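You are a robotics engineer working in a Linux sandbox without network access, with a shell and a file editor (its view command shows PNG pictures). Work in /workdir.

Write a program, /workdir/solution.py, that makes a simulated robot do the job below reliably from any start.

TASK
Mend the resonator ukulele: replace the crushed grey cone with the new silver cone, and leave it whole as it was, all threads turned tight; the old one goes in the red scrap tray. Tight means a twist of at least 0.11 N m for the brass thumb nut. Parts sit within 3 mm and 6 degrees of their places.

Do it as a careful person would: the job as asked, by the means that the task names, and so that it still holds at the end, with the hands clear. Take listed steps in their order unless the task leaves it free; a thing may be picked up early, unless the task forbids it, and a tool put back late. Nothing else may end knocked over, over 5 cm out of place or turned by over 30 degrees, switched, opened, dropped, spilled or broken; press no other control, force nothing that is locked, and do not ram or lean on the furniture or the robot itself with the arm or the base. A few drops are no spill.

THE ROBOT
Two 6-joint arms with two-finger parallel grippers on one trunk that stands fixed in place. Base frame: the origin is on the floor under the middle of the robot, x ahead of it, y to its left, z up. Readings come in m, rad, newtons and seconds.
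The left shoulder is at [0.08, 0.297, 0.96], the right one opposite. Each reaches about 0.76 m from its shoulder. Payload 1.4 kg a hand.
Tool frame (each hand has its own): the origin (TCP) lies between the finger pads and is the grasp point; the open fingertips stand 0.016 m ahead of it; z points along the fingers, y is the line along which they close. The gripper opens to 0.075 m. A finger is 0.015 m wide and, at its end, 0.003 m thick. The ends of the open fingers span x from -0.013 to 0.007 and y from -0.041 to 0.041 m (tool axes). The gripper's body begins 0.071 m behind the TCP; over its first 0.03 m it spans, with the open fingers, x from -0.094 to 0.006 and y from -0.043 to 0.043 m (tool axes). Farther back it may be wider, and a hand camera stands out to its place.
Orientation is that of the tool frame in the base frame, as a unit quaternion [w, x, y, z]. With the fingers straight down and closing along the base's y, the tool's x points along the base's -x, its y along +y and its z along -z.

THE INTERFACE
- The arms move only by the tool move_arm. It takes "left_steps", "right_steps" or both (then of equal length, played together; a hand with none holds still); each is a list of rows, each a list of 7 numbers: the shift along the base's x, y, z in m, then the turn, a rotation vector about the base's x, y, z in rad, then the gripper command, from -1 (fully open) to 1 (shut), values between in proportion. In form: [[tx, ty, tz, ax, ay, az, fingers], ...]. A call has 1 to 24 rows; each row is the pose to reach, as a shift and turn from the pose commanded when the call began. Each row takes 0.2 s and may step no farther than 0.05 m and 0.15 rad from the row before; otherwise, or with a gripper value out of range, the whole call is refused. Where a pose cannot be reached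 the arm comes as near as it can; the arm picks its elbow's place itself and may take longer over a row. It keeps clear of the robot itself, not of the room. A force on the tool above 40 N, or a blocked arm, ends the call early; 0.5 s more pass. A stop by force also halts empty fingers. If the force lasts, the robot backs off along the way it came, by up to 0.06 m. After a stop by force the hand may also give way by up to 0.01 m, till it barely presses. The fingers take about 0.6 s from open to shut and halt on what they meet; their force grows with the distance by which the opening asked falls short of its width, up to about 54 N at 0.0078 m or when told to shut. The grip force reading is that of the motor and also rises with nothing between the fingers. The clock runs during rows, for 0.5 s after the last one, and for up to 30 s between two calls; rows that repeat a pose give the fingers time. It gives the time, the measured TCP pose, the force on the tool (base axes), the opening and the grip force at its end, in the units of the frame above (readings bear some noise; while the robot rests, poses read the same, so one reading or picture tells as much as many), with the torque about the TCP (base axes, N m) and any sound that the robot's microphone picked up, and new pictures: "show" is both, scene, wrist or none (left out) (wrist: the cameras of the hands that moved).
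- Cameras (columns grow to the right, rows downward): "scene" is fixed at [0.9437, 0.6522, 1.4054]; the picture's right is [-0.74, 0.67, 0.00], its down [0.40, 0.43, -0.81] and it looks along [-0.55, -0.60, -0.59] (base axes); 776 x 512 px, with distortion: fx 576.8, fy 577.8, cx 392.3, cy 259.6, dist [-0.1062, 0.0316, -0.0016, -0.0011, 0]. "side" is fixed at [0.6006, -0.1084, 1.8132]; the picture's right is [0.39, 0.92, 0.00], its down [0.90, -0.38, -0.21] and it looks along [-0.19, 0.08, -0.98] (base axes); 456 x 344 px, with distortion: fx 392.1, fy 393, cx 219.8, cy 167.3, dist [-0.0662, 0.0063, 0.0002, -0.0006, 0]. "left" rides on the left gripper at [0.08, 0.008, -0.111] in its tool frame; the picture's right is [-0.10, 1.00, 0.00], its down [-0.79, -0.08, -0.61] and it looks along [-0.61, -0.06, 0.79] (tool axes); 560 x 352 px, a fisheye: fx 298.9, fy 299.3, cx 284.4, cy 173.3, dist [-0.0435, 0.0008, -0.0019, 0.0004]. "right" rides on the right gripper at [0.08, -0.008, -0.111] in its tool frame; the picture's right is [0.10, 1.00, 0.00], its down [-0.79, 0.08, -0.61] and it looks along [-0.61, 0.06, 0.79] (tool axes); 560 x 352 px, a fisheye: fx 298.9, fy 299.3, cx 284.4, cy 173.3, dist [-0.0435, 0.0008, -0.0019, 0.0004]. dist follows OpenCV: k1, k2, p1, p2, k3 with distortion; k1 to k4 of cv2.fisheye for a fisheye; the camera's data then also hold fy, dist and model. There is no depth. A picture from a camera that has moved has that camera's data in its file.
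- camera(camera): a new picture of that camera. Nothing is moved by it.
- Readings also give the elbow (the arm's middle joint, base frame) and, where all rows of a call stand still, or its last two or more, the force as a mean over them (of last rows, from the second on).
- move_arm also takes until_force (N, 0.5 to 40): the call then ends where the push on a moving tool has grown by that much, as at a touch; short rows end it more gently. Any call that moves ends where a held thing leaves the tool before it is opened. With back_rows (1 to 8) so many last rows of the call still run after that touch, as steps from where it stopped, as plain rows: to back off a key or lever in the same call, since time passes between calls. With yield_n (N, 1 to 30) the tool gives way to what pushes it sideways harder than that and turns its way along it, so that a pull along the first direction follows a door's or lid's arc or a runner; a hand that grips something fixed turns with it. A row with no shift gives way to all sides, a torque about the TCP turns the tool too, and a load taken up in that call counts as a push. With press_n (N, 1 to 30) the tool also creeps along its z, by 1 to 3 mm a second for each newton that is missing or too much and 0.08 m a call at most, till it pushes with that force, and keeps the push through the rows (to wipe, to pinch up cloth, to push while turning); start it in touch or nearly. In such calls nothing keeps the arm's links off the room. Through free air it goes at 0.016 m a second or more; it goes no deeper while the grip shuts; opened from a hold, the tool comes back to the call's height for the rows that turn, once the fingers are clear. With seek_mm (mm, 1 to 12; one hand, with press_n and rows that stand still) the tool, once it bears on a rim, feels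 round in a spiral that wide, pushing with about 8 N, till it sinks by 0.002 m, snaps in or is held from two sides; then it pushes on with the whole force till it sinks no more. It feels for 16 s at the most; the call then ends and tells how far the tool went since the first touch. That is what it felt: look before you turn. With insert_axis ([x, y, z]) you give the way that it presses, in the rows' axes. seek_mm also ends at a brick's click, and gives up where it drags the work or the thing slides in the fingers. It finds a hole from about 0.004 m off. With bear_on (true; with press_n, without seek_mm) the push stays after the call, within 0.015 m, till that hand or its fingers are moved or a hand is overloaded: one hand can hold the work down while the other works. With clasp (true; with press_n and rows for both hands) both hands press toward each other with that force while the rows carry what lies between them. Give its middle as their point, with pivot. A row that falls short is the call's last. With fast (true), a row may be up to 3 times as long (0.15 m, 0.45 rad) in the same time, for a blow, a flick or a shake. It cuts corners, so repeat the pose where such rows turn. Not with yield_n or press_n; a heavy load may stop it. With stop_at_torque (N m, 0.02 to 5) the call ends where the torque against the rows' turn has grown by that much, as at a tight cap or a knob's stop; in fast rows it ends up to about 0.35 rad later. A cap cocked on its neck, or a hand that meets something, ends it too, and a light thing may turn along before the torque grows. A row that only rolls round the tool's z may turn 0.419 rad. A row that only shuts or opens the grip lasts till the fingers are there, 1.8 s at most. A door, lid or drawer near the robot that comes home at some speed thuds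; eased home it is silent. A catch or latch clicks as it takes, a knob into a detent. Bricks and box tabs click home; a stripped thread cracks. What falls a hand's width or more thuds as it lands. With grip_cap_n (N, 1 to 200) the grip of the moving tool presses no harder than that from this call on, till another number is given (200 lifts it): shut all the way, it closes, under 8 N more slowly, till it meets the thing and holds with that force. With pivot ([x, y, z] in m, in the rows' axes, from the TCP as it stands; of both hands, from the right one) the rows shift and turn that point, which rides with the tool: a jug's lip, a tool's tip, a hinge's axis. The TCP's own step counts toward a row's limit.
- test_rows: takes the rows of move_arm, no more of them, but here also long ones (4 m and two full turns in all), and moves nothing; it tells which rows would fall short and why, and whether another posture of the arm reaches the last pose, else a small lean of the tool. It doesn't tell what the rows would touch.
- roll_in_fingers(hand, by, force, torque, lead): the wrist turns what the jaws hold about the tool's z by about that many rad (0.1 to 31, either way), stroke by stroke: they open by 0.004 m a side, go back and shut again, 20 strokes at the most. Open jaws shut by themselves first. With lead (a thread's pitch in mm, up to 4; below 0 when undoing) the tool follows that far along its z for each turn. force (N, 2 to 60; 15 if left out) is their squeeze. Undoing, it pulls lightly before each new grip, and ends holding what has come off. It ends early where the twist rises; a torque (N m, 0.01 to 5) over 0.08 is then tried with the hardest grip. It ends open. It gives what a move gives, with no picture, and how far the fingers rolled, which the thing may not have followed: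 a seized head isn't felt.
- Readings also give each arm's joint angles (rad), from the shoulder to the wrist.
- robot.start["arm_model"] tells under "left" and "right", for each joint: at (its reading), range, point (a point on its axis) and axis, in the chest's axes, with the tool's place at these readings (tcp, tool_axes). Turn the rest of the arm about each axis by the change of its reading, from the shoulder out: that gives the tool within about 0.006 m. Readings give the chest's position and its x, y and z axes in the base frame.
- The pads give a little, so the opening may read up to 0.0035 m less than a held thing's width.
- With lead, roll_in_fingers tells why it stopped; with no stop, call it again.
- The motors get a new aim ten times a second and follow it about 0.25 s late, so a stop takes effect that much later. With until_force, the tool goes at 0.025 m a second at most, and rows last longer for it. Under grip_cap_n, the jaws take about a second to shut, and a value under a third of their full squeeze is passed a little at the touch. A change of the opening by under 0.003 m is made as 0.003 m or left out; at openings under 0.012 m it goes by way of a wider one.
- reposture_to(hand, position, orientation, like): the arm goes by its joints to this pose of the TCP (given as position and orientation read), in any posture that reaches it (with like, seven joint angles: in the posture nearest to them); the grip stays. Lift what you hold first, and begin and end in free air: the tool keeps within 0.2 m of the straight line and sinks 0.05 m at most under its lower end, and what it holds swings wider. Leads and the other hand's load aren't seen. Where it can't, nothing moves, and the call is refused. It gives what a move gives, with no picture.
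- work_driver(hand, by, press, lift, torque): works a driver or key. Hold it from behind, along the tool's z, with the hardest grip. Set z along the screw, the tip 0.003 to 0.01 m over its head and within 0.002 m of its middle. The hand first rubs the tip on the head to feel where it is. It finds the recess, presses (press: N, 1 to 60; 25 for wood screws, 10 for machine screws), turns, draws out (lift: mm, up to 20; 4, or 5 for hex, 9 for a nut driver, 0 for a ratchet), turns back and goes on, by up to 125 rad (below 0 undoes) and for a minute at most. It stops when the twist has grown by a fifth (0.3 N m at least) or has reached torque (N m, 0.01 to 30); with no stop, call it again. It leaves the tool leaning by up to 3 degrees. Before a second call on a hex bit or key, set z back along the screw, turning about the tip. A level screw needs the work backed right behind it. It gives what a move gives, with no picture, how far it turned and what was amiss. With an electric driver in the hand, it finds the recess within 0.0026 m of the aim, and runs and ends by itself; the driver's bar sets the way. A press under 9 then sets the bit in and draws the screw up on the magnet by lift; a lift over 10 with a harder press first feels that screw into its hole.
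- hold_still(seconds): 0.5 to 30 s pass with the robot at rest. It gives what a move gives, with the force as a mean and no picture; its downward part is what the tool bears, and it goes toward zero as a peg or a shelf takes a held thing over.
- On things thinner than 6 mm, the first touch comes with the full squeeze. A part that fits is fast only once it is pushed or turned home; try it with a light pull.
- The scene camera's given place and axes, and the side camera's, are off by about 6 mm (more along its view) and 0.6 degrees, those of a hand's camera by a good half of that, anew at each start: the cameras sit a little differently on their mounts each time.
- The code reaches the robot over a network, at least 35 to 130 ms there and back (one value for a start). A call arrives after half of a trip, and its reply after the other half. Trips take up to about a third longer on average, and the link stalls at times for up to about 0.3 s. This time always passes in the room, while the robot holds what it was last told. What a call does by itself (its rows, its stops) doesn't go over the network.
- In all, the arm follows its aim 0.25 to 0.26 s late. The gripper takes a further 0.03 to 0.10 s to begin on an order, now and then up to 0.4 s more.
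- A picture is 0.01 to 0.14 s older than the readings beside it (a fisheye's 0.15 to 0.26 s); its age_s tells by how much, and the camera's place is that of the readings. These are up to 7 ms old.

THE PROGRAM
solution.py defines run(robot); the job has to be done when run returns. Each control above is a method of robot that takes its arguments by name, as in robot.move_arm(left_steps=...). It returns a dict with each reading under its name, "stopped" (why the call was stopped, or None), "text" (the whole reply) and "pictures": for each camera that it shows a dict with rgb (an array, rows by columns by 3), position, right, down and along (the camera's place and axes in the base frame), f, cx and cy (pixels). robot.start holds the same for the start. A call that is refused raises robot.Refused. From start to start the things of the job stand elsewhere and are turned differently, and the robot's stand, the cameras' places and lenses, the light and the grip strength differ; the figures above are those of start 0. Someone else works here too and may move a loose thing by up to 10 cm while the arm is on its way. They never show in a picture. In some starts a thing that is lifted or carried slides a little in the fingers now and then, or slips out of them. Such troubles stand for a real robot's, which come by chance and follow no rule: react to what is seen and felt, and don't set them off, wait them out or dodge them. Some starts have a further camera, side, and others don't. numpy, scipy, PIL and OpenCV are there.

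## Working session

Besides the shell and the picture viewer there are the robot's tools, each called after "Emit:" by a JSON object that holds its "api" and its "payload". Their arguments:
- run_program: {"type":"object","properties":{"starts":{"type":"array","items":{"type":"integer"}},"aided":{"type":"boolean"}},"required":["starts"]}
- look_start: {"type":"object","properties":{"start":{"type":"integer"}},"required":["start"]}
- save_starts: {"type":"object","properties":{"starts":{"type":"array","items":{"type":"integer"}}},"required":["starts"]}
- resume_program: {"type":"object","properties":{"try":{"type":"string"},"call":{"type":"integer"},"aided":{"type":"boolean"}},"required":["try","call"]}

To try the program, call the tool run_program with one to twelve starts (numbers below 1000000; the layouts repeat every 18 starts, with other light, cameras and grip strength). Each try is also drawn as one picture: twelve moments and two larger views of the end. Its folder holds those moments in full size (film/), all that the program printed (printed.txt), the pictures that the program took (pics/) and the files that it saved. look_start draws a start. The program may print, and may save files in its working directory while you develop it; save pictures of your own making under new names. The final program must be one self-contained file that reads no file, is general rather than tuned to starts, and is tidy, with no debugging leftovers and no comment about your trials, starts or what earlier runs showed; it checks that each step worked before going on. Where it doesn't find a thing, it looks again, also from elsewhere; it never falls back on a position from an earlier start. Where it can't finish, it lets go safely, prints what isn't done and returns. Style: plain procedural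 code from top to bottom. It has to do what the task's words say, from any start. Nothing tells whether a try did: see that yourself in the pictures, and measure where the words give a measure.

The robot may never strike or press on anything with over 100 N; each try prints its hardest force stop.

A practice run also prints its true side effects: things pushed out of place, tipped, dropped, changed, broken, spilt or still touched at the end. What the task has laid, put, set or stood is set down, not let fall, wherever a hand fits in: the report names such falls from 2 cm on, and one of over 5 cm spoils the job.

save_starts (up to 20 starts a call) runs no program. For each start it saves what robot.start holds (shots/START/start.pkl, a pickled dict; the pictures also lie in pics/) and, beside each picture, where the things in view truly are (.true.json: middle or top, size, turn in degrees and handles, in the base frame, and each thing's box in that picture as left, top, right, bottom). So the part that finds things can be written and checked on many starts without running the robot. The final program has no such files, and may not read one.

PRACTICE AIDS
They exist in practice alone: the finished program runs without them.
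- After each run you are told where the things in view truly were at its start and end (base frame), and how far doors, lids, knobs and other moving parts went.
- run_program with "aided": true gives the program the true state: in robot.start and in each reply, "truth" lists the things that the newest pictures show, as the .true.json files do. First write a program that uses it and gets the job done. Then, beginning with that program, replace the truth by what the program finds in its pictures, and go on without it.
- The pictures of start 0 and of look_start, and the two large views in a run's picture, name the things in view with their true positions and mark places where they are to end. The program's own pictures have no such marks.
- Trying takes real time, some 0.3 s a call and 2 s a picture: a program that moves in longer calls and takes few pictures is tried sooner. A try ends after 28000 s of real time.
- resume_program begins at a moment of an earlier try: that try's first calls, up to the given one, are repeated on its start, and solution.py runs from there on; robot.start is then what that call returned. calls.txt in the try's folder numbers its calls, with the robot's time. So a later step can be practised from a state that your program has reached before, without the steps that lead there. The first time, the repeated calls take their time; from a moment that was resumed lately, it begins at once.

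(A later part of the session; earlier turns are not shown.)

```bash
cd /workdir && cat src/f_things.py src/g_room.py
```

```text
# ---------------------------------------------------------------- the things, and looking for them

def make_thing(name, outline, hull, period=0, **more):
    """Something to be found; period is the turn, in degrees, after which it looks the same (0: any turn).

    A thing is astray from a mishap till it is in the hand again: it may then lie askew, and on anything.
    """
    return SimpleNamespace(name=name, outline=outline, hull=hull, period=period * DEG, pose=None, seated=False,
                           astray=False, radius=norm(hull[0][:, :2], axis=1).max(), **more)


def make_part(name, outline, hull, grip, width, seat, depth, period=0):
    """A thing to be carried. In millimetres: how high it is gripped, how wide it is there, where it sits
    in the body's frame, and how far above that seat it meets its stud, pin or well."""
    return make_thing(name, outline, hull, period, grip=grip * MM, width=width * MM, depth=depth * MM,
                      shut=max(0, width - 8) * MM, seat=level(*np.array(seat) * MM), rims=outline)


def make_job(robot):
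    job = SimpleNamespace(robot=robot, left=make_arm(robot, 'left'), right=make_arm(robot, 'right'),
                          mat=False, kept=None)
    job.body = make_thing('body', COVERED_BODY, BODY_HULL, 360)
    job.tray = make_thing('tray', TRAY, TRAY_HULL, 90)
    job.nuts = [make_part('thumb nut', NUT, mound(8, 8, 9), 2, 16, (x, y, 7), 3) for x, y in STUDS]
    job.plate = make_part('cover plate', PLATE, mound(94.5, 45, 28.5), 19, 20, (0, 0, 0), 10, 360)
    job.bridge = make_part('bridge', BRIDGE, mound(22, 20, 16), 9.5, 4, (0, 0, 7), 6, 180)
    job.old_cone = make_part('crushed cone', CRUSHED_CONE, mound(75.5, 13, 33), 22.5, 24, (0, 0, -24), 24)
    job.new_cone = make_part('new cone', CONE, mound(75.5, 13, 33), 22.5, 24, (0, 0, -24), 24)
    job.plate.rims, job.bridge.rims = PLATE_RIMS, BRIDGE_DISC
    for nut in job.nuts:
        nut.bias = None
    job.parts = [*job.nuts, job.plate, job.bridge, job.old_cone, job.new_cone]
    for part in job.parts:
        part.seated = part is not job.new_cone
    return job


def gone_astray(part, words):
    """Note that a part is not as it should be; gives the trouble to raise."""
    part.seated, part.astray = False, True
    return Trouble(f'the {part.name} {words}')


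def place(job, thing, pose):
    """Note where a thing is; the seated parts go with the body."""
    thing.pose = pose
    for part in job.parts:
        if part.seated and job.body.pose is not None:
            part.pose = job.body.pose @ part.seat


def loose_things(job):
    return [thing for thing in (job.body, job.tray, *job.parts) if thing.pose is not None and not thing.seated]


def hide_others(job, view, thing, height):
    """Leave the other things out of a view, but not one on which a thing at this height would lie."""
    for other in loose_things(job):
        under = other is job.body and height > DECK - 30 * MM or other is job.tray and thing is job.old_cone
        if other is not thing and not under:
            hide(view, apply(other.pose, np.vstack(other.hull)))
    return view


def outline_of(job, thing):
    return OPEN_BODY if thing is job.body and not job.plate.seated else thing.outline


def turns_of(thing, span=2 * np.pi):
    """Turns to try; their step divides that of the plate's rings of holes, so no hole is favoured over the next."""
    count = int(min(thing.period, span) / (6 * DEG))
    return np.outer(np.arange(-count, count + 1) * 3 * DEG, UP)


def view_for(job, arm, thing):
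    """The newest picture, without the other things; for one that is astray, only without those that look like it."""
    if arm.load:
        arm.load.pose = true_pose(arm) @ arm.held
    view = hand_view(arm)
    if not thing.astray:
        return hide_others(job, view, thing, thing.pose[2, 3])
    for twin in job.parts:
        if twin is not thing and twin.radius == thing.radius and twin.pose is not None:
            hide(view, apply(twin.pose, np.vstack(twin.hull)))
    return view


def convincing(view, thing, found):
    """Whether a fit shows the thing; a cone's rim without a hub is but an edge of the well."""
    if found.share < (0.6 if thing.period else 0.45) or found.hits < 16:
        return False
    return not thing.name.endswith('cone') or fit(view, HUB, found.pose, freedom(1, 1, 0.1, 0.1), (2, 2)).hits >= 6


def sight(job, arm, thing, reach=0.02):
    """Whether the newest picture shows a thing within reach of where it was last; its pose is then renewed."""
    view, outline = view_for(job, arm, thing), outline_of(job, thing)
    last = thing.pose if thing.astray else levelled(thing.pose)
    spread = freedom(3, min(2, thing.radius / 0.012), 1.5 if thing.astray else 0.4, 2)
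    searches = [(0, ()), (0.02, turns_of(thing, 0.25)), (reach, turns_of(thing))][:2 + (reach > 0.02)]
    guesses = (search(view, outline, last, span, turns, max(0.7 * MM, span / 90))[0][1] if span else last
               for span, turns in searches)
    found = best_of(fit(view, outline, guess, spread) for guess in guesses)
    note('sight', thing.name, round(found.share, 2), found.hits, pose=found.pose, was=last)
    if not convincing(view, thing, found):
        return False
    place(job, thing, found.pose)
    return True


def askew_poses(view, part):
    """Poses of any height and slant in which a view suggests a part to lie, near where it was last."""
    slants = [UP * 0] + [10 * DEG * k * np.array([np.cos(angle), np.sin(angle), 0])
                         for k in (1, 2, 3) for angle in np.arange(6 * k) * np.pi / (3 * k)] * (part.outline is not NUT)
    cell = np.clip(part.radius / 20, MM, 3 * MM)
    for height in np.arange(TABLE, DECK + 0.04, min(0.012, part.radius / 2)):
        guess = search(view, part.rims, level(*part.pose[:2, 3], height), 0.13, slants, cell)[0][1]
        found = fit(view, part.rims, guess, freedom(5, min(10, part.radius / 0.004), 7, 0.01), (8, 5, 3, 2))
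        if found.share > 0.35:
            yield search(view, part.outline, found.pose, 3 * MM, turns_of(part))[0][1]


def agreed_pose(views, part, pose):
    """Put a part where the lines of sight to it meet. Gives the summed share of the views that bear it out, and it."""
    for spread in (freedom(4, 4, 3, 3), freedom(2, 2, 2, 2), freedom(1, 1, 0.5, 0.5)):
        fits = [(view, fit(view, part.outline, pose, spread)) for view in views]
        good = [(view, found) for view, found in fits if convincing(view, part, found)]
        if len(good) < 2:
            return max(found.share for _, found in fits), pose
        pose = max((found for _, found in good), key=lambda found: found.hits).pose
        weights, pulls = 0.01 * np.eye(3), np.zeros(3)
        for view, found in good:
            line = (found.pose - view.pose)[:3, 3]
            across = np.eye(3) - np.outer(line, line) / (line @ line)
            weights, pulls = weights + across, pulls + across @ (found.pose - pose)[:3, 3]
        pose = level(*np.linalg.solve(weights, pulls)) @ pose
    return sum(found.share for _, found in good), pose


def back_in_seat(job, views, part):
    """Whether the views show a nut on its stud, or a cone in the well, where only its hub stands out."""
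    mark = part if part.outline is NUT else make_thing('hub', HUB, part.hull)
    seat, middle = job.body.pose @ part.seat, mark.outline[:, :3].mean(0)
    score, pose = agreed_pose(views, mark, seat)
    note('back in seat', round(score, 2), pose=pose @ level(*middle), was=seat @ level(*middle))
    return score > 1.3 and norm(apply(pose, middle) - apply(seat, middle)) < 8 * MM


def look_pose(arm, point, swing=0.0, tilt=10 * DEG, height=CRUISE):
    """A pose from which the hand's camera sees a point, as near as can be to this swing from the bearing and tilt."""
    outward = norm(point[:2] - arm.pivots[0, :2]) > 0.3
    for k in range(9):
        lean = tilt + 5 * DEG * k if outward else min(tilt, 10 * DEG)
        turn = swing * 0.8 ** k if outward else swing + np.copysign(10 * DEG * k, swing)
        tool = hand_pose(point, bearing(arm, point) + turn, lean, TIP + UP * (height - point[2]) / np.cos(lean))
        if in_reach(arm, tool):
            return tool
    raise Trouble('a place is too far off to be looked at')


def examine(job, arm, part):
    """Look from three sides for a part that is astray, and again over where it then seems to lie; whether it does."""
    for _ in range(2):
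        views, middle = [], np.r_[part.pose[:2, 3], DECK - 20 * MM]
        for swing in (0, -70, 70):
            travel(arm, look_pose(arm, middle, swing * DEG, height=CRUISE + 0.03), look=True)
            views.append(view_for(job, arm, part))
        if not part.period and back_in_seat(job, views, part):
            part.seated, part.astray = True, False
            place(job, job.body, job.body.pose)
            return True
        scored = [agreed_pose(views, part, guess) for view in views for guess in askew_poses(view, part)]
        if part.name.endswith('cone'):  # the well's edge looks like a cone's rim
            scored = [(score, pose) for score, pose in scored if norm((pose - job.body.pose)[:3, 3]) > 8 * MM]
        score, pose = max(scored, key=lambda pair: pair[0], default=(0, part.pose))
        part.pose = levelled(pose) if part.outline is NUT else pose
        note('askew', part.name, round(score, 2), sorted({(round(float(s), 1), *np.round(p[:3, 3], 2).tolist()) for s, p in scored})[::-1][1:3], pose=part.pose)
        truth(part.name.split()[-1])
        if score > 2 or score > 1.3 and norm(pose[:2, 3] - middle[:2]) < 0.05:
            break
    return score > 1.3


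def fixed_views(job):
    names = [name for name in ('scene', 'side') if name in job.robot.start['pictures']]
    pictures = [job.robot.camera(camera=name)['pictures'][name] for name in names]
    return [make_view(picture, camera_pose(picture)) for picture in pictures]


def table_views(arm):
    """Pictures of all the table that the arm can reach, taken from above and from both sides."""
    views, side = [], 1 if arm.side == 'left' else -1
    arm.opening = 0.075
    for angle, swing in ((15, 95), (-15, 95), (-45, 95), (-30, -95), (0, -95), (30, -95)):
        place = arm.pivots[0] + rot(UP * side * angle * DEG) @ [0.41, 0, 0]
        tools = [hand_pose(np.r_[place[:2], z], side * (angle + swing) * DEG, 0, TIP) for z in (0.92, 0.9, 0.88)]
        travel(arm, next((tool for tool in tools if in_reach(arm, tool)), tools[-1]), look=True)
        views.append(hand_view(arm))
    return views


def likely_poses(job, views, thing, heights):
    """Where on the table the views suggest a thing to be, the likeliest first."""
    outline = np.vstack([SIDES, outline_of(job, thing)[::2]]) if thing is job.body else thing.outline
    cell, found = np.clip(thing.radius / 12, 1.5 * MM, 3 * MM), []
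    for view in views:
        for height in heights:
            masked = hide_others(job, SimpleNamespace(**{**vars(view), 'clear': view.clear.copy()}), thing, height)
            found += search(masked, outline, level(0.45, 0.1, height), 0.45, turns_of(thing), cell, 3)
    poses = []
    for score, pose in sorted(found, key=lambda pair: -pair[0]):
        reached = thing is job.tray or thing is job.old_cone or norm(pose[:2, 3] - job.left.pivots[0, :2]) < 0.7
        if reached and pose[0, 3] > BEAM_FRONT and all(norm((pose - other)[:3, 3]) > 0.03 for other in poses):
            if len(poses) < 2: note('likely', thing.name, round(score, 2), pose=pose)
            poses.append(pose)
    return poses[:4]


def locate(job, arm, thing, swing=0.0, tilt=10 * DEG):
    """Find a thing with the hand's camera: where it was last, else near there, else anywhere on the table."""
    def found_at(pose):
        thing.pose = pose
        if thing.astray:
            with suppress(Trouble):
                return examine(job, arm, thing)
            return False
        for height in (CRUISE, CRUISE + 0.08):
            with suppress(Trouble):
                travel(arm, look_pose(arm, thing.pose[:3, 3], swing, tilt, height), look=True)
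                if sight(job, arm, thing, 0.13):
                    return True
        return False

    last = thing.pose
    if last is not None and found_at(last):
        return
    heights = [DECK] if thing is job.body else [TABLE] if thing is job.tray else [TABLE, DECK + 2 * MM]
    thing.pose = last
    park(arm)
    for take_views in (lambda: fixed_views(job), lambda: table_views(arm)):
        if any(found_at(pose) for pose in likely_poses(job, take_views(), thing, heights)):
            return
        thing.pose = last
    raise Trouble(f'the {thing.name} is nowhere to be seen')


def calibrate(job, arm):
    """Learn the arm's errors from pictures of the body taken in different postures."""
    body, sightings = job.body, []
    stances = [(0, 10, 120), (-95, 10, 80), (-35, 30, 70), (0, 5, 70), (35, 30, 70), (95, 10, 80)]
    for swing, tilt, height in stances * 2:
        try:
            travel(arm, look_pose(arm, body.pose[:3, 3], swing * DEG, tilt * DEG, DECK + height * MM), look=True)
        except Trouble:
            continue
        view, outline = hand_view(arm), outline_of(job, body)
        searches = [(0.04, turns, rise) for rise in (0, -0.012, 0.012) for turns in ([UP * 0], turns_of(body, 0.25))]
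        searches = searches * bool(sightings) + [(0.13, turns_of(body), rise) for rise in (0, -0.012, 0.012)]
        guesses = (search(view, np.vstack([outline, SIDES]), raised(body.pose, rise), reach, turns,
                          max(MM, reach / 90))[0][1] for reach, turns, rise in searches)
        found = best_of(fit(view, outline, guess, freedom(10, 10, 3, 3), (6, 4, 3, 2, 2)) for guess in guesses)
        if found.share < 0.7 or found.hits < 60:
            note('calibrate: no body', round(found.share, 2), found.hits)
            if sightings:
                continue
            break
        sightings.append((arm.angles, arm.read, inv(true_pose(arm)) @ found.pose, found.doubt))
        pose, misfit = calibrate_arm(arm, sightings)
        note('calibrate', round(found.share, 2), found.hits, round(misfit, 2), (found.doubt * [1e3, 1e3, 1e3, 57, 57, 57]).round(1), pose=pose)
        if misfit > 2:
            sightings = sightings[-1:]
            pose, _ = calibrate_arm(arm, sightings)
        place(job, body, pose)
        if len(sightings) == len(stances):
            arm.ready = True
            break
    return arm.ready


def prepare_arm(job, arm):
    """Find the hand camera's place on its mount and the body on the table, and calibrate the arm by them."""
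    park(arm)
    for _ in range(3):
        follow(arm, [aimed_pose(arm)], look=True)
        arm.mount, share = calibrate_mount(arm, arm.reply['pictures'][arm.side])
        note('mount', round(share, 2), pose=inv(arm.given_mount) @ arm.mount)
        if share > 0.6:
            break
        travel(arm, level(0.04, 0, 0) @ aimed_pose(arm))
    else:
        raise Trouble('the hand camera does not show the fingers')
    if job.body.pose is not None and calibrate(job, arm):
        return
    for take_views in (lambda: fixed_views(job), lambda: table_views(arm)):
        for job.body.pose in likely_poses(job, take_views(), job.body, [DECK]):
            if calibrate(job, arm):
                return
    raise Trouble('the ukulele is nowhere to be seen')


# ---------------------------------------------------------------- free room on the table, and choosing grips

CELL, HALF, MAP_MIDDLE = 4 * MM, 150, np.array([0.45, 0.1, TABLE])
MAP_X, MAP_Y = np.meshgrid(*(MAP_MIDDLE[k] + np.arange(-HALF, HALF + 1) * CELL for k in (0, 1)))
TILTS = np.array([10, 15, 5, 0, 20, 25, 30, 35, 40, 44, 48, 52, 56, 60]) * DEG
SWINGS = np.array([0, -20, 20, -40, 40, -60, 60, -75, 75, -90, 90]) * DEG


def cells(points):
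    return np.clip(((points[:, :2] - MAP_MIDDLE[:2]) / CELL).round().astype(np.int32) + HALF, 0, 2 * HALF)


def footprint(points, margin=0.0):
    """The map's cells under a convex thing, and those within margin of it."""
    outside = np.ones(MAP_X.shape, np.uint8)
    cv2.fillConvexPoly(outside, cv2.convexHull(cells(points)), 0)
    return room_in(outside) <= margin


def room_in(free):
    return cv2.distanceTransform(np.uint8(free), cv2.DIST_L2, cv2.DIST_MASK_PRECISE) * CELL


def tint_of(view):
    r, g, b = np.moveaxis(np.log(cv2.GaussianBlur(view.rgb, (0, 0), 1.0) + 10), -1, 0)
    return np.stack([g - r, g - b], -1)


def mat_in(job, view):
    """The map's cells that a view shows, and those in which it shows the green mat."""
    green = np.float32(norm(tint_of(view) - job.tint, axis=-1) < 0.1)
    shown, green = top_down(view, [view.clear, green], MAP_MIDDLE, HALF, CELL)
    shown = (shown > 0.99) & (np.hypot(MAP_X - view.pose[0, 3], MAP_Y - view.pose[1, 3]) < 0.6)
    return shown, shown & (green > 0.6)


def map_table(job, views):
    """Note where the mat is bare, where it is bare but for tape, and where other things lie on it."""
    tints = np.vstack([tint_of(view)[view.clear > 0] for view in views])
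    job.tint = np.median(tints[(abs(tints - (0.25, 0.2)) < (0.18, 0.22)).all(1) & (tints.sum(1) > 0.22)], 0)
    shown, green = np.any([mat_in(job, hide_others(job, view, None, TABLE)) for view in views], 0)
    job.mat = cv2.medianBlur(np.uint8(green | job.mat & ~shown), 3) > 0
    job.flat = room_in(room_in(~job.mat) <= 14 * MM) > 14 * MM
    wide = room_in(job.flat) > 12 * MM
    table = footprint(np.c_[MAP_X[wide], MAP_Y[wide]])
    job.clutter = table & ~job.flat
    job.flat |= np.roll(job.flat, -12, axis=1) & ~table  # the plate may stand a little over the front edge
    for thing in loose_things(job):
        job.clutter &= ~footprint(apply(thing.pose, thing.hull[0]), 20 * MM)


def height_map(job, part):
    """How high the things other than a part stand over each cell of the map."""
    heights = np.where(MAP_X < BEAM_FRONT, BEAM_TOP, TABLE + 35 * MM * job.clutter)
    for other in (job.body, job.tray, *job.parts):
        if other is not part and other.pose is not None:
            foot, top = (apply(other.pose, points) for points in other.hull)
            for points, z in ((foot, (foot[:, 2].mean() + top[:, 2].max()) / 2), (top, top[:, 2].max())):
                heights = np.maximum(heights, z * footprint(points))
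    if not job.plate.seated:
        heights[footprint(apply(job.body.pose, job.new_cone.hull[0]))] = DECK
    return cv2.dilate(heights, np.ones((3, 3)))


def free_spots(job, arm, part):
    """Places on the table where a part can wait, the best first."""
    free = (job.flat if part is job.plate else job.mat) & (MAP_X > BEAM_FRONT + 15 * MM)
    taken = [(thing, thing.pose) for thing in loose_things(job) if thing is not part]
    if part is not job.plate and job.kept is not None:
        taken.append((job.plate, job.kept))
    for thing, pose in taken:
        free &= ~footprint(apply(pose, thing.hull[0]), 8 * MM)
    room = room_in(free) - part.radius
    far = np.hypot(MAP_X - arm.pivots[0, 0], MAP_Y - arm.pivots[0, 1])
    way = np.hypot(MAP_X - part.pose[0, 3], MAP_Y - part.pose[1, 3])
    cost = 0.2 * way + np.maximum(0, far - 0.46) + np.maximum(0, 0.3 - far) - 2 * np.minimum(room, 0.02)
    cost -= 0.6 * np.minimum(room_in(~footprint(apply(job.body.pose, job.body.hull[0]))), 0.075)
    least = 0 if part is job.plate else 8 * MM
    cost[(room <= least) | (far > 0.69)] = np.inf
    spots = []
    while len(spots) < 60 and np.isfinite(cost.min()):
        best = np.unravel_index(cost.argmin(), cost.shape)
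        spots.append(level(MAP_X[best], MAP_Y[best], TABLE))
        cost[np.hypot(MAP_X - MAP_X[best], MAP_Y - MAP_Y[best]) < 15 * MM] = np.inf
    return spots


def check_spot(job, arm, part, spot):
    """Make sure by the newest picture that nothing has been put on a place since the map was made."""
    view = hide_others(job, hand_view(arm), None, TABLE)
    shown, green = mat_in(job, view)
    area = footprint(apply(spot, part.hull[0]), 0 if part is job.plate else 8 * MM)
    shown &= area & (room_in(job.mat) > CELL)
    note('spot', part.name, shown.sum(), 'of', area.sum(), 'green', (shown & green).sum())
    if (shown & ~green).sum() > 0.2 * area.sum():
        job.mat[area] = job.flat[area] = False
        raise Trouble(f'the place for the {part.name} is taken')


def clears(arm, tool, gap, heights, spare=1):
    """Whether the hand above its fingertips, and its camera, stay over the heights."""
    gripper = np.array([(x, y, -56) for x in (6, -44, -94) for y in (-45, 0, 45)]) * MM
    camera = apply(arm.mount, np.array([(x, y, 0) for x in (-20, 0, 20) for y in (-20, 20)]) * MM)
    levels = 9 if apply(tool, TIP)[2] < TABLE + 0.02 else 2  # down on the table, a wall may meet a finger's middle
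    fingers = [np.linspace(block[:4], block[4:], levels).reshape(-1, 3) for block in finger_blocks(gap)[2:4]]
    points = apply(tool, np.vstack([*fingers, gripper, camera]))
    column, row = cells(points).T
    return (points[:, 2] > heights[row, column] + 5 * MM * spare).all()


def in_view(arm, tool, heights, spare):
    """Whether nothing stands between the hand's camera and its fingertips."""
    line = np.linspace(apply(tool, TIP), (tool @ arm.mount)[:3, 3], 12)[3:]
    column, row = cells(line).T
    return (line[:, 2] > heights[row, column] + (24 * spare - 12) * MM).all()


def usable(arm, tool, part, heights, spare=1):
    if part.radius < 0.03 and apply(tool, TIP)[2] < TABLE + 0.02 and not in_view(arm, tool, heights, spare):
        return False
    return clears(arm, tool, part.width + 12 * MM, heights, spare) and \
        in_reach(arm, tool, spare) and in_reach(arm, at_cruise(tool), spare)


def askew(part, pose):
    """A pose that is meant for a part lying level, leaning as the part truly does."""
    return part.pose @ inv(levelled(part.pose)) @ pose


def grip_pose(part, heading, tilt):
    return askew(part, pinch_pose(part.pose[:3, 3] + UP * part.grip, heading, tilt))


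def squared_to(part, heading):
    """A part's pose once fingers with this heading have shut on it: its y axis lies along them."""
    yaw = heading + np.pi / 2
    if part.period and abs(wrap(yaw - yaw_of(part.pose))) > np.pi / 2:
        yaw += np.pi
    return askew(part, level(*part.pose[:3, 3], yaw))


def placing(arm, part, held, goal, keyed, heights, spare=1):
    """The goal, turned as suits the arm unless it is keyed; None if the hand cannot put the part there."""
    ahead = bearing(arm, goal[:3, 3]) - heading_of(goal @ inv(held))
    for turn in np.arange(0, 6, part.period) if keyed else ahead + SWINGS:
        turned = goal @ level(0, 0, 0, turn)
        if usable(arm, turned @ inv(held), part, heights, spare):
            return turned
    return None


def choose_grip(job, arm, part, goals, keyed=False, tilts=TILTS):
    """The heading and tilt with which a part can be both taken and put at the first goal that allows any."""
    heights, ahead = height_map(job, part), bearing(arm, part.pose[:3, 3])
    swings = wrap(yaw_of(part.pose) - ahead + np.array([-np.pi, np.pi]) / 2) if part.period else SWINGS
    for spare in (1, 0.5, 0):
        grips = []
        for tilt in tilts:
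            for heading in ahead + np.array(sorted(swings, key=abs)):
                if usable(arm, grip_pose(part, heading, tilt), part, heights, spare):
                    grips.append((heading, tilt, inv(grip_pose(part, heading, tilt)) @ squared_to(part, heading)))
                    if not part.period:
                        break
        for goal in goals:
            for heading, tilt, held in grips:
                if placing(arm, part, held, goal, keyed, heights, spare) is not None:
                    note('grip', arm.side, part.name, 'swing', round(wrap(heading - ahead) / DEG), 'tilt', round(tilt / DEG), 'spare', spare, pose=goal)
                    return SimpleNamespace(heading=heading, tilt=tilt, goal=goal, spare=spare)
    raise Trouble(f'the {part.name} cannot be taken where it is to go')
```

```bash
cd /workdir && cat src/h_carry.py src/i_nuts.py
```

```text
# ---------------------------------------------------------------- taking and putting

def holds(arm):
    return arm.load is not None and arm.gap > arm.load.shut + 1.2 * MM


def measure_load(arm):
    """Renew how the load sits in the fingers, where it may have slid; whether the newest picture told that."""
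    part, tool = arm.load, true_pose(arm)
    if not holds(arm):
        raise Trouble(f'the {part.name} slipped from the fingers')
    view = hand_view(arm, hide_fingers=part.outline is not NUT)
    if part.outline is NUT:  # too small for a picture to tell how far off it is, so its height is kept
        rise, lean, guesses = 0.05 * MM, 0.5, [arm.held @ level(0, y * MM, 0) for y in (0, -4, 4)]
    else:
        rise, lean = min(2 * MM, part.radius / 20), 2
        guesses = [level(*TIP) @ twist(np.r_[x * MM, 0, z * MM, 0, pitch * DEG, 0]) @ level(*-TIP) @ arm.held
                   for pitch in (0, -7, 7, -15, 15) for z in (0, 4) for x in (0, -4, 4)]
    spread = np.array([0.5 * MM, 2 * MM, rise, lean * DEG, 0.5 * DEG, 0.7 * DEG])
    found = best_of(fit(view, part.outline, tool @ guess, spread) for guess in guesses)
    note('held', part.name, round(found.share, 2), found.hits, pose=found.pose, was=tool @ arm.held)
    if found.share > 0.45:
        arm.held = inv(tool) @ found.pose
    part.pose = tool @ arm.held
    return found.share > 0.45


def hover(job, arm, part, heading, tilt):
    """Bring the open fingers a little over a part and see afresh where it is."""
    arm.opening = part.width + 12 * MM
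    tool = level(*part.pose[:3, 2] * 25 * MM) @ grip_pose(part, heading, tilt)
    near = norm((aimed_pose(arm) - tool)[:2, 3]) < 12 * MM
    (move if near else travel)(arm, tool, look=True)
    if not sight(job, arm, job.body if part.seated else part):
        raise Trouble(f'the {part.name} is no longer where it was')


def draw_clear(job, arm):
    """Slide the load away from what lies against it, bearing down so that a rag caught on its rim stays on the mat.

    Where the room for that is short, the stroke begins nearer to the rag. Gives the shift that the load has made.
    """
    part, tool, heights = arm.load, aimed_pose(arm), height_map(job, arm.load)
    offsets = np.stack([MAP_X, MAP_Y], -1)[job.clutter] - part.pose[:2, 3]
    near = offsets[norm(offsets, axis=1) < part.radius + 0.04]
    if len(near) < 10:
        return np.eye(4)
    away, rim = -np.r_[np.median(near, 0), 0] / norm(np.median(near, 0)), apply(part.pose, part.hull[0])
    taken = (heights > TABLE) & (MAP_X > BEAM_FRONT + 2 * CELL) & ~footprint(rim, CELL)
    for room in (0.04, 0.03, 0.02, 0.01):
        end = level(*away * room)
        if not (taken & footprint(apply(end, rim))).any() and clears(arm, end @ tool, part.width, heights, 0):
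            break
    start, sink = level(*away * (room - 0.04)) @ tool, 1.5 * MM
    note('draw clear', len(near), away.round(2), room)
    if room < 0.04:
        follow(arm, [raised(pose, 6 * MM) for pose in (tool, tool, start, start)])
    for gone in np.array([0, 0, 0, 0, 8, 16, 24, 32, 40, 44]) * MM:
        move(arm, level(*away * gone - UP * sink) @ start, 4 * MM)
        sink = min(7 * MM, sink + np.clip((4 - upthrust(arm)) * 0.3, -1.5, 1.2) * MM)
    return end


def pick(job, arm, part, heading, tilt):
    """Take a part, lift it clear of what it stood on, and check that it came and came alone."""
    yaw = yaw_of(part.pose)
    hover(job, arm, part, heading, tilt)
    if part.period:
        heading += wrap(yaw_of(part.pose) - yaw)
    tool = grip_pose(part, heading, tilt)
    settle(arm, tool)
    for _ in range(3):
        if upthrust(arm) > 3:
            follow(arm, [raised(aimed_pose(arm), 1.5 * MM)] * 3)
            note('eased', arm.reply[arm.side + '_ft_force'], pose=true_pose(arm), was=tool)
    set_fingers(arm, part.shut)
    arm.load, arm.held, arm.came_from = part, inv(true_pose(arm)) @ squared_to(part, heading), tool
    arm.held[1, 3] = 0
    note('shut', part.name, arm.gap, arm.reply[arm.side + '_finger_force'], pose=true_pose(arm), was=tool)
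    if not holds(arm):
        arm.load = None
        raise Trouble(f'the fingers missed the {part.name}')
    was_seated, was_astray = part.seated, part.astray
    part.seated = part.astray = False
    if part is job.new_cone and part.pose[2, 3] < TABLE + 15 * MM:
        tool = arm.came_from = draw_clear(job, arm) @ tool
    move(arm, raised(tool, 2 * part.depth + 5 * MM if was_seated else 15 * MM), 6 * MM, look=True)
    truth(part.name)
    if was_seated and holds(arm):
        sight(job, arm, job.body)
        note('lifted', pose=part.pose, was=job.body.pose @ part.seat)
        if (inv(job.body.pose @ part.seat) @ part.pose)[2, 3] < part.depth + 2 * MM:
            move(arm, tool, 6 * MM)
            arm.load, part.seated = None, True
            raise Trouble(f'the {part.name} is not free')
    measure_load(arm)
    under_beam = BEAM_FRONT + part.radius + 8 * MM - part.pose[0, 3]
    if under_beam > 0:
        move(arm, level(under_beam, 0, 0) @ aimed_pose(arm), 0.01)
    if was_astray:
        move(arm, at_cruise(aimed_pose(arm)), 0.01)
        move(arm, pinch_pose(apply(aimed_pose(arm), TIP), heading, tilt))


def first_placing(job, arm, goals, keyed=False):
    """The first of the goals at which the hand can put its load, turned as suits it."""
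    heights = height_map(job, arm.load)
    for spare in (1, 0.5, 0):
        for goal in goals:
            turned = placing(arm, arm.load, arm.held, goal, keyed, heights, spare)
            if turned is not None:
                return turned
    raise Trouble(f'there is no place in reach for the {arm.load.name}')


def has_moved(job, arm, base):
    """Look past the load, from one side and the other, for a thing that it hides; whether that has been moved."""
    was, tool, shoulder = base.pose, at_cruise(aimed_pose(arm)), level(*arm.pivots[0])
    for turn in np.array([12, -12, 22, -22]) * DEG * (1 if arm.side == 'left' else -1):
        travel(arm, shoulder @ level(0, 0, 0, turn) @ inv(shoulder) @ tool, look=True)
        if sight(job, arm, base, 0.13):
            return norm((base.pose - was)[:2, 3]) > 8 * MM or abs(wrap(yaw_of(base.pose) - yaw_of(was))) > 3 * DEG
    raise Trouble(f'the {base.name} is no longer where it was')


def bring_over(job, arm, base, seat, keyed=False):
    """Carry the load to just over its seat in the body or the tray; gives the seat, turned as suits the hand."""
    part = arm.load
    for _ in range(3):
        turned = inv(base.pose) @ first_placing(job, arm, [base.pose @ seat], keyed)
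        travel(arm, at_cruise(base.pose @ turned @ inv(arm.held)), look=True)
        measured = measure_load(arm)
        if sight(job, arm, base) or not has_moved(job, arm, base):
            break
    else:
        raise Trouble(f'the {base.name} does not stay where it is')
    move(arm, at_cruise(base.pose @ turned @ inv(arm.held)))
    move(arm, raised(base.pose @ turned, part.depth + max(part.depth + 4 * MM, 12 * MM)) @ inv(arm.held), look=True)
    measured |= measure_load(arm)
    if not sight(job, arm, base) and base is job.body:
        raise Trouble('the body is no longer where it was')
    if not measured and base is job.body and part.outline is not NUT:
        raise Trouble(f'the {part.name} sits badly in the fingers')
    return turned


def over_seat(job, arm, seat, height, aside):
    """The tool's pose with the load level over its seat; for a nut or out of reach, with the load as it hangs."""
    goal, now = job.body.pose @ seat @ level(aside, 0, height), true_pose(arm)
    tool = goal @ inv(arm.held)
    return tool if not aside and in_reach(arm, tool, 0) else level(*(goal - now @ arm.held)[:3, 3]) @ now


def off_seat(job, arm, seat):
    """How the load lies off its seat in the newest picture, as a pose in the seat's frame."""
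    if arm.load.outline is not CONE:  # the well's edge would be taken for the cone's
        measure_load(arm)
    sight(job, arm, job.body)
    off = inv(job.body.pose @ seat) @ true_pose(arm) @ arm.held
    note('OFF', arm.reply[arm.side + '_ft_force'], pose=off)
    return off


def gauge_nut(job, arm, seat):
    """Rest the nut beside the middle of its stud's top, which tells how far from the camera it is; whether it did."""
    for _ in range(6):
        if upthrust(arm) < 2.3:
            move(arm, raised(aimed_pose(arm), -1.5 * MM), look=True)
    off, line = off_seat(job, arm, seat), (arm.mount - arm.held)[:3, 3]
    miss = arm.load.depth - off[2, 3]
    if abs(miss) > 4.5 * MM or abs(off[0, 3]) < 1.5 * MM:
        return False
    arm.held = level(*line * miss / (true_pose(arm)[2, :3] @ line)) @ arm.held
    return True


def stir(arm, goal, off, track):
    """Bearing lightly on a rim, feel round the goal in shrinking circles, wide enough for the joints' play."""
    force, depth = upthrust(arm), arm.load.depth
    sink = depth / 3 + max(0, off[2, 3] - depth) if force < 1.5 else max(2.5 - force, -10) * 0.4 * MM
    centre = goal @ level(*-0.7 * off[:2, 3], 0, -yaw_of(off) * bool(arm.load.period)) @ inv(goal) @ aimed_pose(arm)
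    sizes = np.interp(range(21), [0, 2, 6, 19, 20], [0.4, 1, 1, 0.15, 0]) * (1, 1, 0.6)[track % 3] * MM
    angles, along = 1.05 * np.arange(21) + 2.4 * track, rot(UP * heading_of(centre))
    steps = np.c_[4 * sizes * np.sin(angles), 6 * sizes * np.cos(angles), -np.minimum(sink, np.arange(1, 22) * MM / 2)]
    follow(arm, [level(*along @ step) @ centre for step in steps], look=True)


def drops_in(job, arm, seat):
    """Stir the load till it drops onto its stud or pin or into its well, and press it down; whether it is home."""
    part, off = arm.load, off_seat(job, arm, seat)
    caught, near = part.depth - 3 * MM if part.period else part.depth / 2, min(part.depth, 6 * MM)
    for track in range(9):
        if off[2, 3] > caught and norm(off[:2, 3]) < 7 * MM:
            stir(arm, job.body.pose @ seat, off, track)
            off = off_seat(job, arm, seat)
    if off[2, 3] > caught or norm(off[:2, 3]) > near:
        return False
    move(arm, raised(true_pose(arm), -off[2, 3] - 3 * MM), 6 * MM, look=True)
    off = off_seat(job, arm, seat)
    truth(part.name)
    return holds(arm) and -part.depth < off[2, 3] < near / 2 and norm(off[:2, 3]) < near


def press_home(job, arm, seat):
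    """Lower the load by sight into its seat; where it does not go in, lift it and begin again."""
    part, aside = arm.load, 3 * MM * (arm.load.outline is NUT)
    for _ in range(5):
        for rise in (7, 4, 2.5, -5 if part.period else -3.5):
            off_seat(job, arm, seat)
            nudge(arm, over_seat(job, arm, seat, part.depth + rise * MM, aside), look=True)
        if (not aside or gauge_nut(job, arm, seat)) and drops_in(job, arm, seat):
            return
        move(arm, raised(true_pose(arm), part.depth + 12 * MM - off_seat(job, arm, seat)[2, 3]), 3 * MM, look=True)
        measure_load(arm)
    raise Trouble(f'the {part.name} does not go into its seat')


def release(arm):
    """Open the fingers, rise a little, and take a picture."""
    part = arm.load
    part.pose = true_pose(arm) @ arm.held
    set_fingers(arm, part.width + 12 * MM)
    arm.load = None
    move(arm, raised(aimed_pose(arm), 35 * MM), 0.015, look=True)
    truth(part.name)


def lower_onto(arm, goal):
    tool = goal @ inv(arm.held)
    follow(arm, [raised(tool, rise * MM) for rise in (20, 8, 2, -2, -4)])
    release(arm)


def set_aside(job, arm):
    """Put the load on a free place on the table."""
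    part = arm.load
    spot = first_placing(job, arm, free_spots(job, arm, part))
    travel(arm, raised(spot, 45 * MM) @ inv(arm.held), look=True)
    measure_load(arm)
    check_spot(job, arm, part, spot)
    lower_onto(arm, spot)
    if not sight(job, arm, part):
        raise gone_astray(part, 'does not lie where it was put')


def fetch(job, arm, part, goals, keyed=False, tilts=TILTS):
    """Find a part and take it with a grip that suits one of the goals."""
    thing = job.body if part.seated else part
    try:
        grip = choose_grip(job, arm, part, goals(), keyed, tilts)
        locate(job, arm, thing, wrap(grip.heading - bearing(arm, part.pose[:3, 3])), min(grip.tilt, 25 * DEG))
    except Trouble:
        locate(job, arm, thing)
    job.clutter &= ~footprint(apply(thing.pose, thing.hull[0]), 20 * MM)
    grip = choose_grip(job, arm, part, goals(), keyed, tilts)
    pick(job, arm, part, grip.heading, grip.tilt)


def let_go(job, arm):
    """Leave a hand empty and clear of the work, with whatever it held set down."""
    for _ in range(3):
        if holds(arm):
            with suppress(Trouble):
                set_aside(job, arm)
    if holds(arm):
        with suppress(Trouble):
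            travel(arm, arm.came_from)
        release(arm)
    elif arm.load:
        arm.load.pose, arm.load.astray = true_pose(arm) @ arm.held, True
    arm.load = None
    set_fingers(arm, min(0.075, arm.gap + 10 * MM), grip_cap_n=200)
    park(arm)


# ---------------------------------------------------------------- turning the thumb nuts

PITCH, NUT_TIGHT, NUT_FREE = 0.8 * MM, 2 * MM, 7 * MM
SLOW = 0.135  # radians a row


def stud_pose(job, nut, heading, tilt, height=4 * MM):
    return pinch_pose(apply(job.body.pose, [*nut.seat[:2, 3], height]), heading, tilt)


def swing_step(tilt):
    """Radians a row in a quick stroke: fewer where the wrist goes round a wider circle."""
    return min(0.435, 0.435 * np.sqrt(0.079 / (0.044 + 0.2 * np.sin(tilt))))


def choose_swing(job, arm, nut):
    """The tilt at which strokes round a stud turn its nut fastest, and the headings between which they go."""
    heights, ahead, best = height_map(job, nut), bearing(arm, (job.body.pose @ nut.seat)[:3, 3]), None
    for tilt in np.arange(10, 46, 5) * DEG:
        if not usable(arm, stud_pose(job, nut, ahead, tilt), nut, heights):
            continue
        ends = [ahead, ahead]
        for k, step in enumerate((-4 * DEG, 4 * DEG)):
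            while clears(arm, tool := stud_pose(job, nut, ends[k] + step, tilt), 24 * MM, heights) and \
                    in_reach(arm, tool):
                ends[k] += step
        span = ends[1] - ends[0]
        rate = (span - 1.2 * swing_step(tilt)) / (2 * span / swing_step(tilt) + 3) * (1 - tilt / 3)
        if span > 45 * DEG and (best is None or rate > best.rate):
            best = SimpleNamespace(tilt=tilt, ahead=ahead, low=ends[0], high=ends[1], rate=rate)
    if best is None:
        raise Trouble('a stud is out of reach')
    note('swing', round(best.tilt / DEG), round((best.low - ahead) / DEG), round((best.high - ahead) / DEG))
    return best


def arc(job, nut, swing, start, end, step, height=4 * MM):
    """Poses that turn the hand about a stud's axis."""
    headings = np.linspace(start, end, int(abs(end - start) / step) + 2)[1:]
    return [stud_pose(job, nut, heading, swing.tilt, height) for heading in headings]


def heading_now(arm, swing):
    return swing.ahead + wrap(heading_of(aimed_pose(arm)) - swing.ahead)


def strokes(swing, rise):
    """The headings from and to which a nut is turned to make it rise or sink so far, once for each stroke."""
    ends = (swing.low, swing.high) if rise > 0 else (swing.high, swing.low)
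    return [ends] * (int(abs(rise) / PITCH * 2 * np.pi / (swing.high - swing.low)) + 1)


def spin(job, arm, nut, swing, rise):
    """Run a nut along its thread by quick strokes, as long as the fingers keep finding it."""
    for k, (start, end) in enumerate(strokes(swing, rise)):
        back = arc(job, nut, swing, heading_now(arm, swing), start, swing_step(swing.tilt))
        forth = arc(job, nut, swing, start, end, swing_step(swing.tilt))
        squeeze = 8 * MM if rise > 0 and k == 0 else 12 * MM
        with suppress(Trouble):
            follow(arm, back + forth, [23 * MM] * len(back) + [squeeze] * len(forth), fast=True)
        if arm.reply['stopped'] or not squeeze + 1.2 * MM < arm.gap < 17.5 * MM:
            break
    note('spun', k + 1, arm.gap, arm.reply[arm.side + '_finger_force'], arm.reply[arm.side + '_ft_force'])


def ease(job, arm, nut, swing, rise):
    """Turn a nut that may be loose on its stud: slowly, bearing down on it, and at rest while the fingers move."""
    for start, end in strokes(swing, rise):
        back = arc(job, nut, swing, heading_now(arm, swing), start, SLOW)
        follow(arm, back + back[-1:] * 4, [26 * MM] * (len(back) + 1) + [12 * MM] * 3)
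        note('ease', arm.gap, arm.reply[arm.side + '_ft_force'], pose=true_pose(arm), was=back[-1])
        if not 13.2 * MM < arm.gap < 17.5 * MM:
            break
        with suppress(Trouble):
            follow(arm, arc(job, nut, swing, start, end, SLOW, 0.5 * MM))
        note('eased', arm.gap, arm.reply[arm.side + '_ft_force'], pose=true_pose(arm), was=stud_pose(job, nut, end, swing.tilt))
        set_fingers(arm, 26 * MM)
        truth('nut')


def tighten(job, arm, nut, swing):
    """Turn a nut slowly till it twice in a row stops the wrist; whether it did."""
    start, stops = np.clip(swing.low + 1.2, swing.ahead, swing.high), 0
    for _ in range(int(4 * np.pi / (start - swing.low)) + 2):
        back = arc(job, nut, swing, heading_now(arm, swing), start, swing_step(swing.tilt))
        follow(arm, back, [26 * MM] * len(back), fast=True)
        nudge(arm, back[-1])
        play(arm, [arm.aim] * 4, [0.0] * 4, grip_cap_n=45)
        gripped = 12 * MM < arm.gap < 17.5 * MM
        if gripped:
            follow(arm, arc(job, nut, swing, start, swing.low, SLOW), stop_at_torque=0.18)
            stopped, turned = bool(arm.reply['stopped']), start - heading_now(arm, swing)
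            stops = stops + 1 if stopped and turned < 0.7 else int(stopped)
            note('tighten', round(turned, 2), stopped, arm.gap, arm.reply[arm.side + '_finger_force'])
        set_fingers(arm, 26 * MM, grip_cap_n=200)
        if stops == 2 or not gripped:
            break
    return stops == 2


def nut_height(job, arm, nut):
    """How high a nut's foot stands over the deck in the newest picture; None if its stud is bare."""
    view, seat = hand_view(arm), job.body.pose @ nut.seat
    found = max((fit(view, NUT, raised(seat, rise * MM), freedom(0.3, 4, 0.1, 0.01), (4, 3, 2, 2))
                 for rise in (-5, -2.5, 0, 2.5)), key=lambda found: found.hits)
    height = (inv(job.body.pose) @ found.pose)[2, 3]
    note('nut height', round(found.share, 2), found.hits, round(height / MM, 1))
    truth('nut', 'body')
    if found.share < 0.45 or not -3 * MM < height < NUT_FREE + 5 * MM:
        return None
    if nut.bias is None:  # the first picture shows the nut as it is when tight
        nut.bias = np.clip(height - NUT_TIGHT, -1.5 * MM, 1.5 * MM)
    return height - nut.bias


def look_at_stud(job, arm, nut, swing):
    """Rise from a stud with open fingers and measure how high its nut stands."""
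    if norm((aimed_pose(arm) - stud_pose(job, nut, heading_now(arm, swing), swing.tilt))[:3, 3]) < 8 * MM:
        set_fingers(arm, 26 * MM)
        move(arm, raised(aimed_pose(arm), 20 * MM))
    hover(job, arm, nut, swing.ahead, swing.tilt)
    height = nut_height(job, arm, nut)
    if height is None:
        raise gone_astray(nut, 'is not on its stud')
    return height


def unscrew(job, arm, nut):
    """Undo a nut till it stands loose on its stud, and lift it off."""
    locate(job, arm, job.body)
    swing, eased = choose_swing(job, arm, nut), False
    for batch in range(6):
        left = NUT_FREE - look_at_stud(job, arm, nut, swing)
        if eased and left < (0.3 + 0.3 * batch) * PITCH:
            return pick(job, arm, nut, swing.ahead, swing.tilt)
        settle(arm, stud_pose(job, nut, swing.ahead, swing.tilt))
        eased = left < 3 * PITCH
        if eased:
            ease(job, arm, nut, swing, max(0, left) + 0.7 * PITCH)
        else:
            spin(job, arm, nut, swing, left - PITCH)
    raise Trouble('a thumb nut does not come loose')


def run_down(job, arm, nut, swing, height):
    """Turn a nut that stands about so high down its stud; whether it came tight."""
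    settle(arm, stud_pose(job, nut, swing.ahead, swing.tilt))
    if height > NUT_FREE - 3 * PITCH:
        ease(job, arm, nut, swing, -1.3 * PITCH)
        height -= PITCH
    if height > NUT_TIGHT + PITCH:
        spin(job, arm, nut, swing, NUT_TIGHT - height)
        set_fingers(arm, 26 * MM)
    return tighten(job, arm, nut, swing)


def screw_on(job, nut):
    """Set a nut on its stud and turn it tight."""
    arm, fresh = job.left, not nut.seated
    if not fresh:
        locate(job, arm, job.body)
    swing = choose_swing(job, arm, nut)
    if fresh:
        fetch(job, arm, nut, lambda: [job.body.pose @ nut.seat], tilts=[swing.tilt, *TILTS])
        seat = bring_over(job, arm, job.body, nut.seat)
        press_home(job, arm, seat @ level(0, MM, 0))  # a nut seems that much nearer to the camera than it is
        release(arm)
        nut.seated = True
        place(job, job.body, job.body.pose)
    height = max(look_at_stud(job, arm, nut, swing), NUT_FREE if fresh else 0)
    for _ in range(4):
        tight = run_down(job, arm, nut, swing, height)
        height = look_at_stud(job, arm, nut, swing)
        if tight and height < NUT_TIGHT + 2 * PITCH:
            return
    raise Trouble('a thumb nut does not turn tight')
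```

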